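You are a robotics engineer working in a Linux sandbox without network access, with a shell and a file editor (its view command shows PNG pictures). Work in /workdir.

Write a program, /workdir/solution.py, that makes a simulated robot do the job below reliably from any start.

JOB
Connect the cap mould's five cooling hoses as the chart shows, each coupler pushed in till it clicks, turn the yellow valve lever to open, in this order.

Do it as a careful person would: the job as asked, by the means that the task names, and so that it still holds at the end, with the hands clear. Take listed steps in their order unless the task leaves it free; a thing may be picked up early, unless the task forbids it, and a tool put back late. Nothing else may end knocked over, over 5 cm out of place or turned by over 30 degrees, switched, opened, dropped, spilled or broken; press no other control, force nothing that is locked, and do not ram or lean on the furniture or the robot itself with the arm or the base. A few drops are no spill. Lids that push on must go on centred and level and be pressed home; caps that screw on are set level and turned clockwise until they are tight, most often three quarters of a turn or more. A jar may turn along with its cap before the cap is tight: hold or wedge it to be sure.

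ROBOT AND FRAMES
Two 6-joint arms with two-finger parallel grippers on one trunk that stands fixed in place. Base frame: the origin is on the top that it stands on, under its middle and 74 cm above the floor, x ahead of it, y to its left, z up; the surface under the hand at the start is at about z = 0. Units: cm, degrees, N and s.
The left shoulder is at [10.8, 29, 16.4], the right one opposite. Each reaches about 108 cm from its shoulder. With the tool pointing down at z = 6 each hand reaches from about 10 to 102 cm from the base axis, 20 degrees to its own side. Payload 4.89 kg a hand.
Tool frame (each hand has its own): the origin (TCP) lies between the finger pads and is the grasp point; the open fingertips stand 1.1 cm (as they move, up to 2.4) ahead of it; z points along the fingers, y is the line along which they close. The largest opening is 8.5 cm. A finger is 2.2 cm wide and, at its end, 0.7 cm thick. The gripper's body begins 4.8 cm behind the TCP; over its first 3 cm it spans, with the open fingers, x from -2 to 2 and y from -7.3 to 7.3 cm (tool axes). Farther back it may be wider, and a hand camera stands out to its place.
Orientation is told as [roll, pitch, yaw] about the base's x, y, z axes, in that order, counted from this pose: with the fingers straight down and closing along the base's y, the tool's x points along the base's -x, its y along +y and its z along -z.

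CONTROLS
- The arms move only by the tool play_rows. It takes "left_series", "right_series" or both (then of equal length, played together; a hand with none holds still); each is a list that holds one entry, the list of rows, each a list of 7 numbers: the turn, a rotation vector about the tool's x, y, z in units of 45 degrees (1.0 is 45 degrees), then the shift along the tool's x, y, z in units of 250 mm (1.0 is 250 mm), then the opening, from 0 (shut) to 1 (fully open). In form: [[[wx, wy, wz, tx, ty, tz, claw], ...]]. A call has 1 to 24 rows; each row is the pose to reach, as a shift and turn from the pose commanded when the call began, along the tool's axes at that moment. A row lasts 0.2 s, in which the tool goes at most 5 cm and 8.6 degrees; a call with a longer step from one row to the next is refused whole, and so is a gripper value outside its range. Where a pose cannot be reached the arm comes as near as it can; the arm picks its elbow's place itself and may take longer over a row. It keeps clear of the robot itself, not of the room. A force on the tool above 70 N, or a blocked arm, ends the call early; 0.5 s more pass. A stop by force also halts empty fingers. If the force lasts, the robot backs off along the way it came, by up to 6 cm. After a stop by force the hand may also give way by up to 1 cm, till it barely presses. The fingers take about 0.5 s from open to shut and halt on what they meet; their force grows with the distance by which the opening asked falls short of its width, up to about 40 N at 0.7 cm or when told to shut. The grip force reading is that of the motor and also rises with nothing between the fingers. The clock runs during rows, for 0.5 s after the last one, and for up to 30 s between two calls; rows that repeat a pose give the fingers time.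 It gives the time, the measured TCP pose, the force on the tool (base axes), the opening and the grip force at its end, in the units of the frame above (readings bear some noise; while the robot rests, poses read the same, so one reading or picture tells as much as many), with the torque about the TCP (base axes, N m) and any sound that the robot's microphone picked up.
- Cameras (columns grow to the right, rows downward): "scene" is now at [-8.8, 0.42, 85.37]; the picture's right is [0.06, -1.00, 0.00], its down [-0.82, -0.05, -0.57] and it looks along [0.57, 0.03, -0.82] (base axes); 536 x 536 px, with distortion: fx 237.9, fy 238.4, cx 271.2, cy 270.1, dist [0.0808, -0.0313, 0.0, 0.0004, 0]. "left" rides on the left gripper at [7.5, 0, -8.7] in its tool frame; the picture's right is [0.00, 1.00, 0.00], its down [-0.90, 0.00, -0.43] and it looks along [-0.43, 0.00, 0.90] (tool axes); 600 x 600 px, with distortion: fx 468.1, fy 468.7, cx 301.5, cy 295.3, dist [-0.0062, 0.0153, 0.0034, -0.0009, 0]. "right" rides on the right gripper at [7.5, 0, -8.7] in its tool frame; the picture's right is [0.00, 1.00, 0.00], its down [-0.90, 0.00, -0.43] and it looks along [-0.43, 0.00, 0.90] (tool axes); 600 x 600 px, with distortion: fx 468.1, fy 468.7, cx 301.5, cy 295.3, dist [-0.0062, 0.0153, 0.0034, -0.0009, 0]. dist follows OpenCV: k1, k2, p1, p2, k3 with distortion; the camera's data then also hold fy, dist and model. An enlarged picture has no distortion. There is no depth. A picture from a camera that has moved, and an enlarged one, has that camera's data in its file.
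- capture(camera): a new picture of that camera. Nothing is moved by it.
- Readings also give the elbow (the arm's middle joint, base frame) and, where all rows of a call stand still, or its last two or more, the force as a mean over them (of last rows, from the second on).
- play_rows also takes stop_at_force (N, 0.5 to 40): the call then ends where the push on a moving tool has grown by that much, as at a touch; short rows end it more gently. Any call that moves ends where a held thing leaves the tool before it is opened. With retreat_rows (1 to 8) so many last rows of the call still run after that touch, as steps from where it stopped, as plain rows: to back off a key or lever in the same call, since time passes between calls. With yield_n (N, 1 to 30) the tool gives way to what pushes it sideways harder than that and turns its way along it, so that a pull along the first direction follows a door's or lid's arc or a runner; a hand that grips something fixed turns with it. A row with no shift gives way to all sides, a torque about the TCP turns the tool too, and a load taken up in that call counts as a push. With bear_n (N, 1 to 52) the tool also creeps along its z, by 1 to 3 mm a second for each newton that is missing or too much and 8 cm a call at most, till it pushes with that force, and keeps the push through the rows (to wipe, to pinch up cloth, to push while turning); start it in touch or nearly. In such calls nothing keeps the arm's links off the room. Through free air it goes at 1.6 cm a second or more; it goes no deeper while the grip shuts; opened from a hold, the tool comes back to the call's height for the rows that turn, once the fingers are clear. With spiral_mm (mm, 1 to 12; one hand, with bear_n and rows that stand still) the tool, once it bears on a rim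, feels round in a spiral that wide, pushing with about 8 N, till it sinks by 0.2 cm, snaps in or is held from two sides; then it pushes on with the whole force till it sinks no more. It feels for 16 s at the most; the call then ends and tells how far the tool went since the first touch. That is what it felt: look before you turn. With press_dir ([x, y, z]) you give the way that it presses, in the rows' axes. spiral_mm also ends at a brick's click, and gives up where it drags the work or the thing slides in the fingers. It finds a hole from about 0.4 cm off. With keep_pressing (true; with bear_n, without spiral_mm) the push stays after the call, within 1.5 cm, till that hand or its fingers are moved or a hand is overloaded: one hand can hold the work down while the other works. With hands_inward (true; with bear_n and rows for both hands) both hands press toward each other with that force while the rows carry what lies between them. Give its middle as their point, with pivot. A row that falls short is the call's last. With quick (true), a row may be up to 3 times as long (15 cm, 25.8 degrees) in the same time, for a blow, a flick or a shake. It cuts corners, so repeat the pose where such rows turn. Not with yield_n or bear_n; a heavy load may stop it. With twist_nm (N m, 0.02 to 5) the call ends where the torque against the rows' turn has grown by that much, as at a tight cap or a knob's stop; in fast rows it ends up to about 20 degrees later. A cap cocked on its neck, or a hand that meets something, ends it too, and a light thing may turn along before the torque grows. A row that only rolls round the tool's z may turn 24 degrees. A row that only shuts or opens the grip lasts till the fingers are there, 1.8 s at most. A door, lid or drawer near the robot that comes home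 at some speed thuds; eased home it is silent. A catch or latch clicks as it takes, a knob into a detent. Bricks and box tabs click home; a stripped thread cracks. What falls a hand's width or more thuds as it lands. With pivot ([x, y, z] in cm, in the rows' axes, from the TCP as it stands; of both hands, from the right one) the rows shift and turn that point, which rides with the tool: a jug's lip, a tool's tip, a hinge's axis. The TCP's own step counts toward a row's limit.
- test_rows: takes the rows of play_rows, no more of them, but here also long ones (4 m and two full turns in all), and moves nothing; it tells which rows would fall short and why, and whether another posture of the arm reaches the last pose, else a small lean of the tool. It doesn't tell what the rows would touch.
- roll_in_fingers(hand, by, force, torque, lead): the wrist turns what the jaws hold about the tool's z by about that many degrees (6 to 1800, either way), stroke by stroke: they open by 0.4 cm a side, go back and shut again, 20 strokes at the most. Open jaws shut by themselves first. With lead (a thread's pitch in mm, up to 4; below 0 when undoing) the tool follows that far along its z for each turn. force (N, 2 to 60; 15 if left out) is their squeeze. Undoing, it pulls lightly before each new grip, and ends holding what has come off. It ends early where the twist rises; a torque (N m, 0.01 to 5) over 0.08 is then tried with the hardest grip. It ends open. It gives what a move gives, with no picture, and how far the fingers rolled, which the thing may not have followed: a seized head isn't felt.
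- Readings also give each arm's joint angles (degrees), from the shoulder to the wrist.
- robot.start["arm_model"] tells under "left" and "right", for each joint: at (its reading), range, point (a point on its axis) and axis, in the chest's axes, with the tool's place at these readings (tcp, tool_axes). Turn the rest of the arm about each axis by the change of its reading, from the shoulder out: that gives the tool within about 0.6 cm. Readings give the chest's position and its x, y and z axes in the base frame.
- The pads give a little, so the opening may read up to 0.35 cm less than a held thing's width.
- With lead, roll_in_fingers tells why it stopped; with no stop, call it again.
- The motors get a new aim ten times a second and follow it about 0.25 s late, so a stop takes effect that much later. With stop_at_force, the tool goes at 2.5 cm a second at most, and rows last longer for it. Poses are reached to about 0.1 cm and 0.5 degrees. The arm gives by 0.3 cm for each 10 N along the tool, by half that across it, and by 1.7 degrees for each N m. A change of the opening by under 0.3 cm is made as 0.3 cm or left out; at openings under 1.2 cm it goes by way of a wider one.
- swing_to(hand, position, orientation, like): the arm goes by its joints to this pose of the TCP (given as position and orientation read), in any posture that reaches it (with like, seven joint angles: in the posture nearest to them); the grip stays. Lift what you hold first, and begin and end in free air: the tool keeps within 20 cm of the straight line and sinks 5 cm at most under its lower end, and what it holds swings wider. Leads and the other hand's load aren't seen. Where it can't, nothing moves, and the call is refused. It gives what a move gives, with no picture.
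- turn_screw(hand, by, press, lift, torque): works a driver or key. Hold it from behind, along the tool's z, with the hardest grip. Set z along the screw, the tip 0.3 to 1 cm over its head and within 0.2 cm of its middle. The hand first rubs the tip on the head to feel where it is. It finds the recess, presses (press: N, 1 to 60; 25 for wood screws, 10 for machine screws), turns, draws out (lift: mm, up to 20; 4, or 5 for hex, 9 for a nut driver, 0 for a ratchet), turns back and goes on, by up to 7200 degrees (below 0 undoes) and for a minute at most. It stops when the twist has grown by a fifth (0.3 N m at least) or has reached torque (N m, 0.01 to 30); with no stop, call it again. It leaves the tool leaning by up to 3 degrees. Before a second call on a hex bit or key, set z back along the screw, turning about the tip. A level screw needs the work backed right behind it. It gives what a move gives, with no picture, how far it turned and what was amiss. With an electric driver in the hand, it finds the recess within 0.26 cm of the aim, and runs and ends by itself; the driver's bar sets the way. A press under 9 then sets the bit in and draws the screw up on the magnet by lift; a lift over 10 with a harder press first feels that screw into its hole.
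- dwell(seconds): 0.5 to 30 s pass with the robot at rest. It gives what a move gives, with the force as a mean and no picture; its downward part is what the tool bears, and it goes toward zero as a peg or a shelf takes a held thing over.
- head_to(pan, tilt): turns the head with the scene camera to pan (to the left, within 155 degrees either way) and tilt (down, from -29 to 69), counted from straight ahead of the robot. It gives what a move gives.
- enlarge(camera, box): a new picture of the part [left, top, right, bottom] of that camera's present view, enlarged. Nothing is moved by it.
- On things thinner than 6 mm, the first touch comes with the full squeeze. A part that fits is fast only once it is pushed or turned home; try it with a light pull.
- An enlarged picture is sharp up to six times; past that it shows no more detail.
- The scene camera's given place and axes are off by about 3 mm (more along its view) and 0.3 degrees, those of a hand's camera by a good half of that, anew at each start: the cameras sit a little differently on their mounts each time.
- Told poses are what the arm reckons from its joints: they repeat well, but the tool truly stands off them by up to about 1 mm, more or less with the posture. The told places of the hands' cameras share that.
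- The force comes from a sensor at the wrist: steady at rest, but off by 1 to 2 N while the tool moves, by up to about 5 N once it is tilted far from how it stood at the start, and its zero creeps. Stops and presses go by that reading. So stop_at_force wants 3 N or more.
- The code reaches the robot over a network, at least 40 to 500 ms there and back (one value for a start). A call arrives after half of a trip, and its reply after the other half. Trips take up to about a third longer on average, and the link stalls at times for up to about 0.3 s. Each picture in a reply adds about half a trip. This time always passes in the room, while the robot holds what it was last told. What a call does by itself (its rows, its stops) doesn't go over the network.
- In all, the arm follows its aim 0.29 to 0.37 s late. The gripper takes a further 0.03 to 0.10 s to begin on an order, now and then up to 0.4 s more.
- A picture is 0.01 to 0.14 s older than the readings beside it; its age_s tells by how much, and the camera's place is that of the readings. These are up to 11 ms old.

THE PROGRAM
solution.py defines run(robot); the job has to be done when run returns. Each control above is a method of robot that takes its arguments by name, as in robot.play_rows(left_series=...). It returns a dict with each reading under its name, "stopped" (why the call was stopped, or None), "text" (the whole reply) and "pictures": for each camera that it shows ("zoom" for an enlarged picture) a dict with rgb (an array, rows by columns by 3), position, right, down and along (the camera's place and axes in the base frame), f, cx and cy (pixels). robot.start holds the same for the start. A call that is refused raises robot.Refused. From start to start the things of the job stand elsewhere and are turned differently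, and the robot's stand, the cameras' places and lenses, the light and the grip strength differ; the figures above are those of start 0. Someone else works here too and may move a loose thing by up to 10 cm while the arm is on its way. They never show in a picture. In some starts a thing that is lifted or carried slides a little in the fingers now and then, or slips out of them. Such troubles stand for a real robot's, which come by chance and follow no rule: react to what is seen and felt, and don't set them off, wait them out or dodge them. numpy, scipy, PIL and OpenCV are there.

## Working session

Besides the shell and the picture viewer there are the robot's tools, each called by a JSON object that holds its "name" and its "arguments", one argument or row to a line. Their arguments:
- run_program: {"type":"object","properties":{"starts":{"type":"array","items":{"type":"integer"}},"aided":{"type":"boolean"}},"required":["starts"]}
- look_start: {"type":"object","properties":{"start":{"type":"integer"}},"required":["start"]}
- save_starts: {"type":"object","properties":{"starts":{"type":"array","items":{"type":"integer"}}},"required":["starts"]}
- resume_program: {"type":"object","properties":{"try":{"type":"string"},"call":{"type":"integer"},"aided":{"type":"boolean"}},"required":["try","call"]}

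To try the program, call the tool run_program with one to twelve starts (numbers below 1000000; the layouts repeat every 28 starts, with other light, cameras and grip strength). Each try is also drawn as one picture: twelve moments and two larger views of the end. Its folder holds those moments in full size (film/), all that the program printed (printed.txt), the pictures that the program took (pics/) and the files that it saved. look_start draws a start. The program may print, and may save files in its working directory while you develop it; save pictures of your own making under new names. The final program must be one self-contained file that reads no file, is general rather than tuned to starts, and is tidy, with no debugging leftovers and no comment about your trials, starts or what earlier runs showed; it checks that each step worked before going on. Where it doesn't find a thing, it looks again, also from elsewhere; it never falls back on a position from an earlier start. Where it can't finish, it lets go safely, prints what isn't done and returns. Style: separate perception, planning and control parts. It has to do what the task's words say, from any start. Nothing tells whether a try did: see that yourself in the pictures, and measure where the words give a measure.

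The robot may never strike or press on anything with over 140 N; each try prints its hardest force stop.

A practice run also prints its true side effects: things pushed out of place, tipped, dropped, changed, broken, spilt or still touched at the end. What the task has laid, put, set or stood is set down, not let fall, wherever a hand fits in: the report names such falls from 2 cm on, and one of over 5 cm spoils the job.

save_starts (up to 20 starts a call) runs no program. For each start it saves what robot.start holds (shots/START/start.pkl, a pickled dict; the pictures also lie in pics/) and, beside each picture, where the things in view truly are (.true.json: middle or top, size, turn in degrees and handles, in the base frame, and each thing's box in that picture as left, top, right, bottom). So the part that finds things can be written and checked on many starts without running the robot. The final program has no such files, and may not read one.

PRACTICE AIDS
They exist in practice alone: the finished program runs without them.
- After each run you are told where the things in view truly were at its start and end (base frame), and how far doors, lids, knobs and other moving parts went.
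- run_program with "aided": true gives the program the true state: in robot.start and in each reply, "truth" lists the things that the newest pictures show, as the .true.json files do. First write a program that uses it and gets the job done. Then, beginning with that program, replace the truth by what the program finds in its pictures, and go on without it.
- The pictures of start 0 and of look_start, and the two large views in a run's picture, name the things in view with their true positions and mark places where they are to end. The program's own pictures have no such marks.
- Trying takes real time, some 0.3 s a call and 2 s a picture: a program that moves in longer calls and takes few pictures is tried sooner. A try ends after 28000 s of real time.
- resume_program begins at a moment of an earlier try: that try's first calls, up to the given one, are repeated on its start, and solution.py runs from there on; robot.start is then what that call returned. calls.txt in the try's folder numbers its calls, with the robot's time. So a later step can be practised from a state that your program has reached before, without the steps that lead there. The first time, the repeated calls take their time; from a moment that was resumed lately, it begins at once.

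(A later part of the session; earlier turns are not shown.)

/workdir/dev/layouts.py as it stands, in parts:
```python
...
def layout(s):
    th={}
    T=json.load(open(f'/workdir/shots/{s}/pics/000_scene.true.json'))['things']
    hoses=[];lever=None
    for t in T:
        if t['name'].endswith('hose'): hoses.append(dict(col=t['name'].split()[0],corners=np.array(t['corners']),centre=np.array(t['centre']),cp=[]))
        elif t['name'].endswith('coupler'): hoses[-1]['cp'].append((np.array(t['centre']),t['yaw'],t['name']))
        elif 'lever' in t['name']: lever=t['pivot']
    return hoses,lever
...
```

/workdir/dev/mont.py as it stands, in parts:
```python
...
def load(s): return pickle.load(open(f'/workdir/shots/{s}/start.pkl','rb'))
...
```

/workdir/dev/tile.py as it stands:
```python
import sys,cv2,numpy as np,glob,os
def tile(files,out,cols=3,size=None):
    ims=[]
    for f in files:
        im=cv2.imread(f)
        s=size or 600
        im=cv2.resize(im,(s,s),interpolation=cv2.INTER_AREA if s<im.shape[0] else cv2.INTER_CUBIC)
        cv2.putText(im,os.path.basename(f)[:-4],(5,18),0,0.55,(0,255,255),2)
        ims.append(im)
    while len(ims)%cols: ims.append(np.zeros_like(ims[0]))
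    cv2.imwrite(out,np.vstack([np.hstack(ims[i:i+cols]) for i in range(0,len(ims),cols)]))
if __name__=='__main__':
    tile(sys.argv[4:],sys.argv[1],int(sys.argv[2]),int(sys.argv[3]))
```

View /workdir/out/t.png

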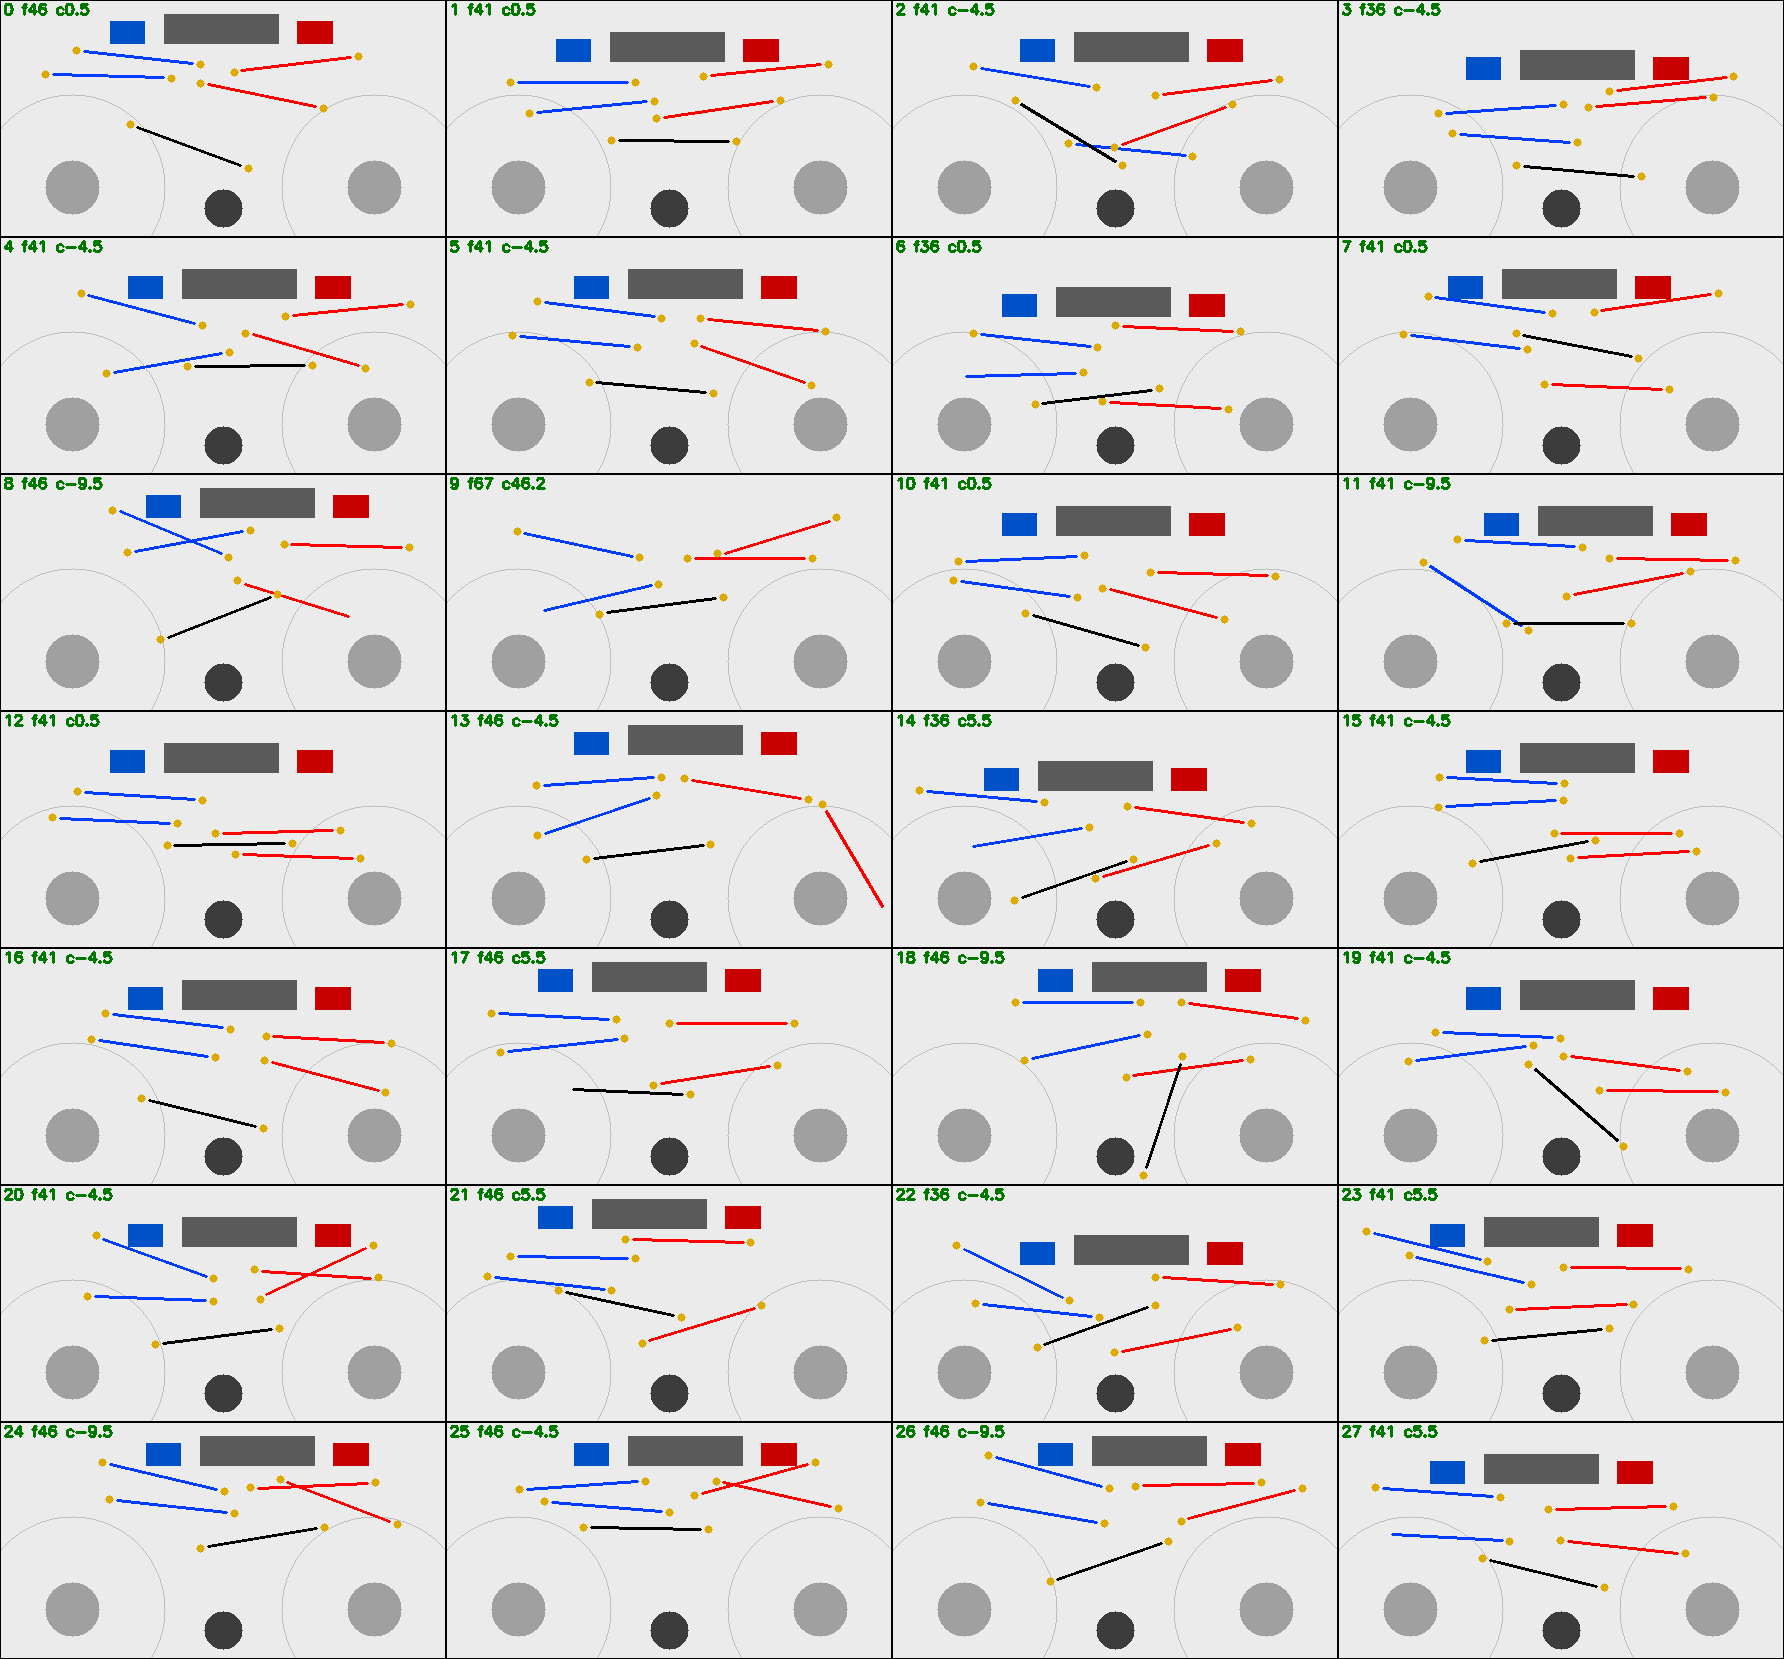

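```bash
cd /workdir; python3 -c "
import json
for t in json.load(open('shots/9/pics/000_scene.true.json'))['things']:
    if 'hose' not in t['name']: print(t)
import collections
c=collections.Counter()
for s in range(28):
    for t in json.load(open(f'shots/{s}/pics/000_scene.true.json'))['things']: c[t['name']]+=1
print(c)
"; ls runs/006_start0/pics/*.png runs/004_start0/pics/*.png | xargs -n1 basename | tr '\n' ' '; python3 dev/tile.py out/t.png 4 450 $(ls runs/006_start0/pics/*.png | grep -v 000_ | head -12)
```

```text
{'name': 'yellow valve lever', 'centre': [44.0, 29.6, 12.6], 'handles': [[44.0, 31.7, 12.9]], 'moves': 'turns', 'axis': [0.0, 0.0, 1.0], 'pivot': [44.0, 26.5, 10.0], 'now': 0.0, 'shut_open': [0.0, 90.0], 'box': [165, 229, 192, 238]}
{'name': 'door lever', 'centre': [72.2, 76.1, 28.1], 'handles': [[64.4, 79.2, 28.2]], 'moves': 'turns', 'axis': [-1.0, 0.0, 0.0], 'pivot': [70.2, 72.2, 28.0], 'now': -0.0, 'shut_open': [0.0, 40.0], 'box': [-6, 139, 45, 158]}
Counter({'red hose coupler': 110, 'blue hose coupler': 108, 'blue hose': 56, 'red hose': 56, 'black hose coupler': 55, 'black hose': 28, 'yellow valve lever': 28, 'door lever': 1})
000_left.png 000_right.png 000_scene.png 002_right.png 003_zoom.png 005_right.png 008_right.png 010_right.png 013_right.png 015_right.png 020_left.png 023_left.png 025_left.png 027_scene.png 028_zoom.png 029_zoom.png 000_left.png 000_right.png 000_scene.png 005_left.png 008_left.png 010_left.png 012_left.png 015_scene.png 017_left.png 019_left.png 029_left.png 034_left.png 036_left.png 039_left.png 041_scene.png 042_zoom.png 
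```

View /workdir/out/t.png

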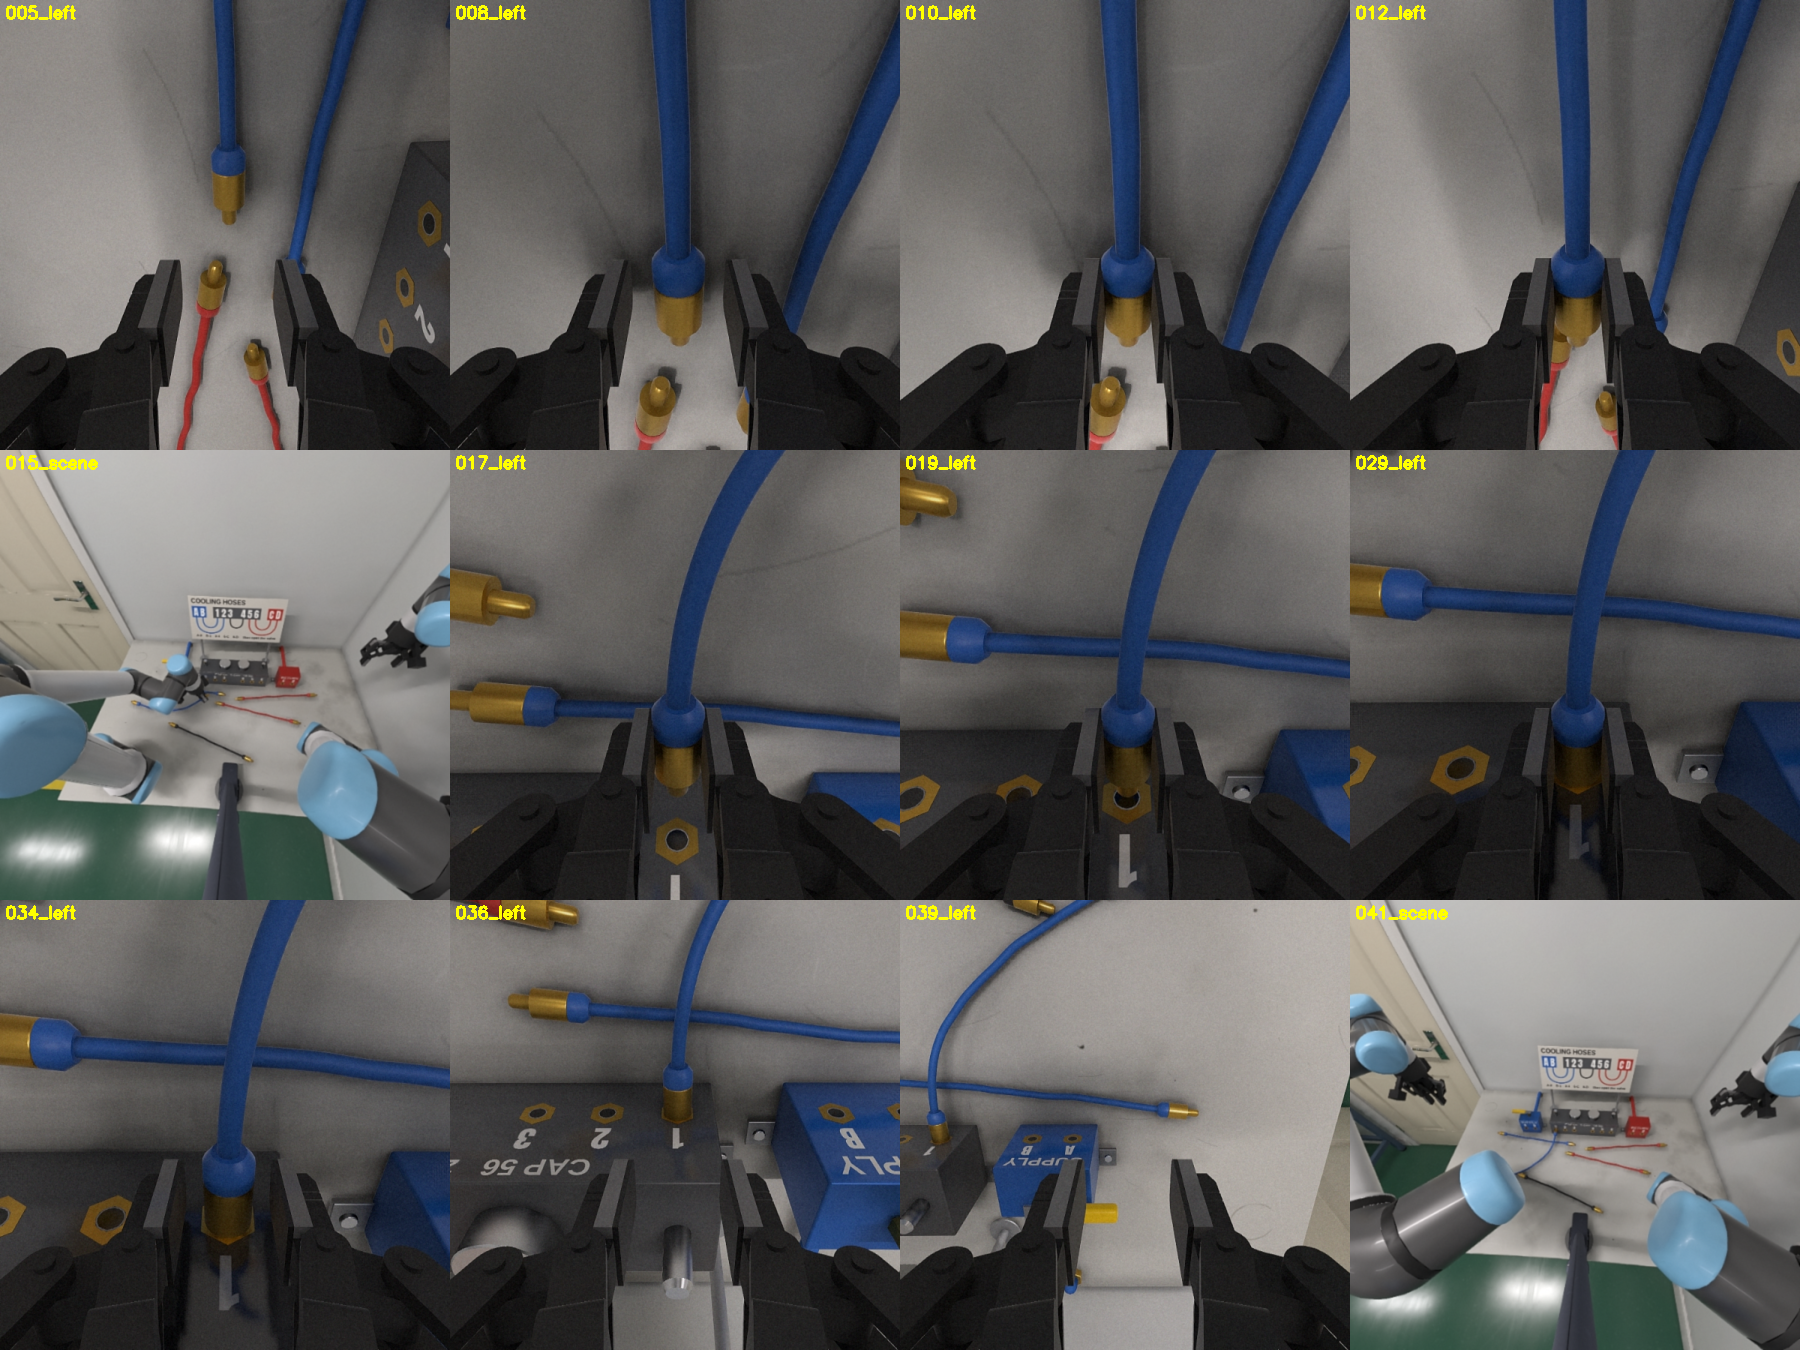

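```bash
cd /workdir; sed -i "s/elif 'lever' in t\['name'\]/elif 'valve' in t['name']/" dev/layouts.py; python3 - <<'E'
import pickle,numpy as np,sys
sys.path.insert(0,'dev')
from layouts import layout
for s in range(0,28):
    d=pickle.load(open(f'shots/{s}/start.pkl','rb')); h,l=layout(s)
    print(s,d['left_position'],d['left_orientation'],d['right_position'],d['right_orientation'],d['chest position'],l)
print(d.keys()); print({k:(v if k!='rgb' else v.shape) for k,v in d['pictures']['left'].items()})
h,l=layout(13)
for x in h: print(x['col'],x['corners'][[0,2]].tolist(),[(p.tolist(),y) for p,y,_ in x['cp']])
E
grep -n -i -B1 -A1 "snap" runs/00[69]_start0/printed.txt | cut -c1-700 | head -20
```

```text
0 [54.66, 45.55, 38.42] [0.0, 0.0, 0.0] [37.23, -11.01, 45.24] [0.0, 0.0, 0.0] [-0.0, -0.0, 16.41] [49.0, 26.5, 10.0]
1 [45.63, 32.67, 39.16] [0.0, 0.0, 0.0] [46.31, -10.61, 38.3] [0.0, -0.1, 0.0] [-0.0, -0.01, 16.39] [44.0, 26.5, 10.0]
2 [50.39, 24.66, 39.46] [0.0, 0.0, 0.0] [37.84, -8.62, 48.08] [0.0, 0.0, 0.1] [0.0, -0.02, 16.39] [44.0, 21.5, 10.0]
3 [48.92, 27.45, 39.08] [0.0, 0.1, 0.0] [45.32, -13.84, 43.2] [0.1, -0.1, 0.1] [-0.01, -0.01, 16.39] [39.0, 21.5, 10.0]
4 [52.53, 29.75, 41.09] [0.0, 0.0, 0.0] [46.28, -10.51, 38.37] [0.2, -0.1, 0.0] [0.01, -0.01, 16.4] [44.0, 21.5, 10.0]
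5 [43.33, 19.4, 46.42] [-0.1, 0.0, 0.1] [44.17, -17.46, 42.95] [0.0, -0.1, 0.0] [0.01, 0.01, 16.42] [44.0, 21.5, 10.0]
6 [43.9, 34.91, 48.66] [0.0, 0.0, 0.0] [47.27, -4.11, 41.77] [0.0, 0.0, 0.0] [-0.01, -0.0, 16.38] [39.0, 26.5, 10.0]
7 [46.12, 31.94, 42.65] [0.0, 0.0, 0.0] [46.96, -6.99, 41.01] [0.0, 0.0, 0.0] [0.0, -0.0, 16.39] [44.0, 26.5, 10.0]
8 [44.02, 17.77, 42.4] [0.0, 0.0, 0.0] [48.57, -28.06, 42.87] [0.0, 0.1, 0.0] [0.01, -0.0, 16.4] [49.0, 16.5, 10.0]
9 [57.49, 51.08, 38.54] [0.0, -0.1, -0.2] [47.06, -6.33, 42.6] [0.0, 0.0, 0.0] [0.0, -0.01, 16.4] [44.0, 26.5, 10.0]
10 [49.84, 42.99, 43.95] [0.0, 0.1, 0.0] [38.09, -7.87, 47.42] [0.1, -0.1, -0.1] [0.0, -0.01, 16.4] [44.0, 26.5, 10.0]
11 [36.61, 12.92, 47.18] [0.0, 0.0, 0.0] [53.79, -27.96, 41.5] [0.0, 0.0, 0.0] [-0.0, 0.0, 16.39] [44.0, 16.5, 10.0]
12 [46.81, 30.97, 44.55] [0.0, 0.0, -0.1] [38.42, -6.3, 47.97] [0.0, 0.0, -0.2] [-0.01, 0.01, 16.39] [44.0, 26.5, 10.0]
13 [53.48, 16.99, 39.18] [0.0, 0.0, 0.0] [43.85, -18.28, 43.97] [0.0, -0.1, 0.0] [0.0, -0.0, 16.39] [49.0, 21.5, 10.0]
14 [40.25, 39.11, 47.07] [0.0, 0.0, 0.0] [38.78, 2.16, 44.49] [0.0, 0.0, 0.0] [-0.01, 0.01, 16.4] [39.0, 31.5, 10.0]
15 [47.65, 29.66, 40.44] [-0.1, 0.0, 0.1] [53.23, -17.83, 38.85] [0.0, 0.0, 0.0] [-0.02, 0.0, 16.41] [44.0, 21.5, 10.0]
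16 [49.31, 26.78, 44.08] [0.0, 0.0, 0.0] [45.63, -13.14, 40.95] [0.0, -0.1, 0.0] [-0.0, 0.03, 16.4] [44.0, 21.5, 10.0]
17 [42.02, 37.16, 43.51] [0.0, 0.0, 0.0] [38.83, 0.89, 44.85] [0.0, 0.0, 0.0] [0.0, -0.01, 16.41] [49.0, 31.5, 10.0]
18 [44.0, 17.73, 43.17] [0.0, 0.2, 0.0] [48.34, -28.45, 38.03] [0.0, 0.0, 0.0] [-0.0, 0.01, 16.42] [49.0, 16.5, 10.0]
19 [46.8, 30.93, 43.38] [0.0, 0.0, 0.0] [44.84, -15.35, 40.3] [0.1, 0.1, 0.1] [0.01, 0.0, 16.39] [44.0, 21.5, 10.0]
20 [42.26, 21.55, 48.1] [0.0, 0.0, 0.0] [46.31, -10.76, 38.42] [0.0, -0.1, 0.0] [-0.01, -0.01, 16.4] [44.0, 21.5, 10.0]
21 [41.47, 37.78, 47.83] [0.0, 0.0, 0.0] [47.48, -2.24, 40.88] [0.0, 0.0, 0.0] [-0.01, 0.0, 16.41] [49.0, 31.5, 10.0]
22 [52.46, 34.0, 37.98] [0.0, 0.0, 0.0] [37.76, -8.93, 45.92] [0.0, 0.0, 0.0] [0.01, 0.02, 16.42] [39.0, 21.5, 10.0]
23 [47.88, 46.1, 41.84] [0.0, 0.1, 0.0] [47.46, -1.87, 41.79] [0.0, 0.0, 0.0] [-0.01, 0.01, 16.42] [44.0, 31.5, 10.0]
24 [35.08, 16.71, 48.7] [0.0, 0.0, 0.0] [36.06, -14.47, 48.79] [0.2, 0.1, 0.0] [0.01, -0.0, 16.41] [49.0, 16.5, 10.0]
25 [46.83, 30.89, 46.46] [0.0, 0.1, 0.0] [43.56, -18.96, 44.02] [0.0, -0.1, -0.1] [-0.0, -0.01, 16.4] [49.0, 21.5, 10.0]
26 [37.28, 10.83, 48.36] [-0.1, 0.0, 0.0] [44.7, -15.99, 41.48] [-0.1, 0.0, 0.0] [-0.01, -0.01, 16.42] [49.0, 16.5, 10.0]
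27 [42.53, 42.19, 42.36] [0.0, -0.1, 0.0] [47.4, 2.48, 41.77] [0.0, 0.0, 0.0] [0.02, 0.0, 16.39] [44.0, 31.5, 10.0]
dict_keys(['stopped', 'text', 'time_s', 'left_position', 'left_orientation', 'left_force', 'left_torque', 'left_opening', 'left_gripper_force', 'left_joint angles', 'left_elbow', 'right_position', 'right_orientation', 'right_force', 'right_torque', 'right_opening', 'right_gripper_force', 'right_joint angles', 'right_elbow', 'chest position', 'chest axes', 'head pan, tilt', 'pictures', 'arm_model'])
{'position': array([34.99, 42.25, 51.16]), 'right': array([-1.e-04,  1.e+00, -7.e-04]), 'down': array([9.022e-01, 4.000e-04, 4.314e-01]), 'along': array([ 4.314e-01, -6.000e-04, -9.022e-01]), 'f': 468.1, 'cx': 301.5, 'cy': 295.3, 'fy': 468.7, 'dist': array([-0.0062,  0.0153,  0.0034, -0.0009,  0.    ]), 'model': 'radial', 'age_s': 0.019, 'rgb': (600, 600, 3)}
blue [[37.3, 34.7, 0.9], [39.4, 4.4, 0.9]] [([37.2, 36.9, 0.9], -176.0), ([39.5, 2.2, 0.9], 4.0)]
blue [[24.1, 34.5, 0.9], [33.7, 5.6, 0.9]] [([23.4, 36.6, 0.9], -162.0), ([34.4, 3.5, 0.9], 18.0)]
red [[3.8, -59.2, 0.9], [30.0, -43.7, 0.9]] [([31.9, -42.5, 0.9], -59.0)]
red [[33.8, -36.5, 0.9], [38.8, -6.5, 0.9]] [([39.3, -4.3, 0.9], -12.0), ([33.5, -38.6, 0.9], 172.0)]
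black [[17.0, 20.7, 0.9], [20.7, -9.5, 0.9]] [([16.7, 22.9, 0.9], 7.0), ([21.0, -11.6, 0.9], -173.0)]
runs/006_start0/printed.txt-10-gap -1.6 [43.62, 14.01, 5.7] [0.0, -11.2, -0.1] F [-20.0, -0.7, 4.6] T [0.12, 0.01, 0.0] op 1.79 39.9 ['time_s: 29.4']
runs/006_start0/printed.txt:11:gap -1.9 [44.01, 14.02, 5.7] [0.1, -11.4, 0.2] F [-14.8, 1.2, 3.1] T [0.22, -0.05, 0.08] op 1.76 39.8 ['time_s: 30.9', 'heard: snap']
runs/006_start0/printed.txt-12-gap -2.2 [44.02, 14.02, 5.71] [0.1, -11.2, 0.1] F [-24.0, -1.0, 4.9] T [0.19, -0.07, 0.06] op 1.76 40.1 ['time_s: 32.4']
--
runs/009_start0/printed.txt-5-STOP stopped in row 11 (left hand): the force on the tool changed by as much as was asked; the commanded pose now lies on the row's line, as far along as the tool got
runs/009_start0/printed.txt:6:push [44.01, 24.24, 5.62] [0.1, -11.1, -0.1] F [-1.5, -1.2, -1.1] op 1.76 ['heard: snap', "stopped in row 11 (left hand): the force on the tool changed by as much as was asked; the commanded pose now lies on the row's line, as far along as the tool got"]
runs/009_start0/printed.txt-7-neutral [43.97, 24.23, 5.57] [0.1, -12.4, 0.1] F [-0.8, -0.7, -4.1] op 1.76 []
runs/009_start0/printed.txt-8-STOP stopped in row 11 (right hand): the force on the tool changed by as much as was asked; the commanded pose now lies on the row's line, as far along as the tool got
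runs/009_start0/printed.txt:9:push [44.02, 14.0, 5.66] [-0.3, -11.2, 0.3] F [-1.4, -0.2, -0.6] op 1.76 ['heard: snap', "stopped in row 11 (right hand): the force on the tool changed by as much as was asked; the commanded pose now lies on the row's line, as far along as the tool got"]
runs/009_start0/printed.txt-10-neutral [43.97, 14.0, 5.61] [0.5, -12.3, -0.5] F [-0.8, 0.3, -3.4] op 1.76 []
```

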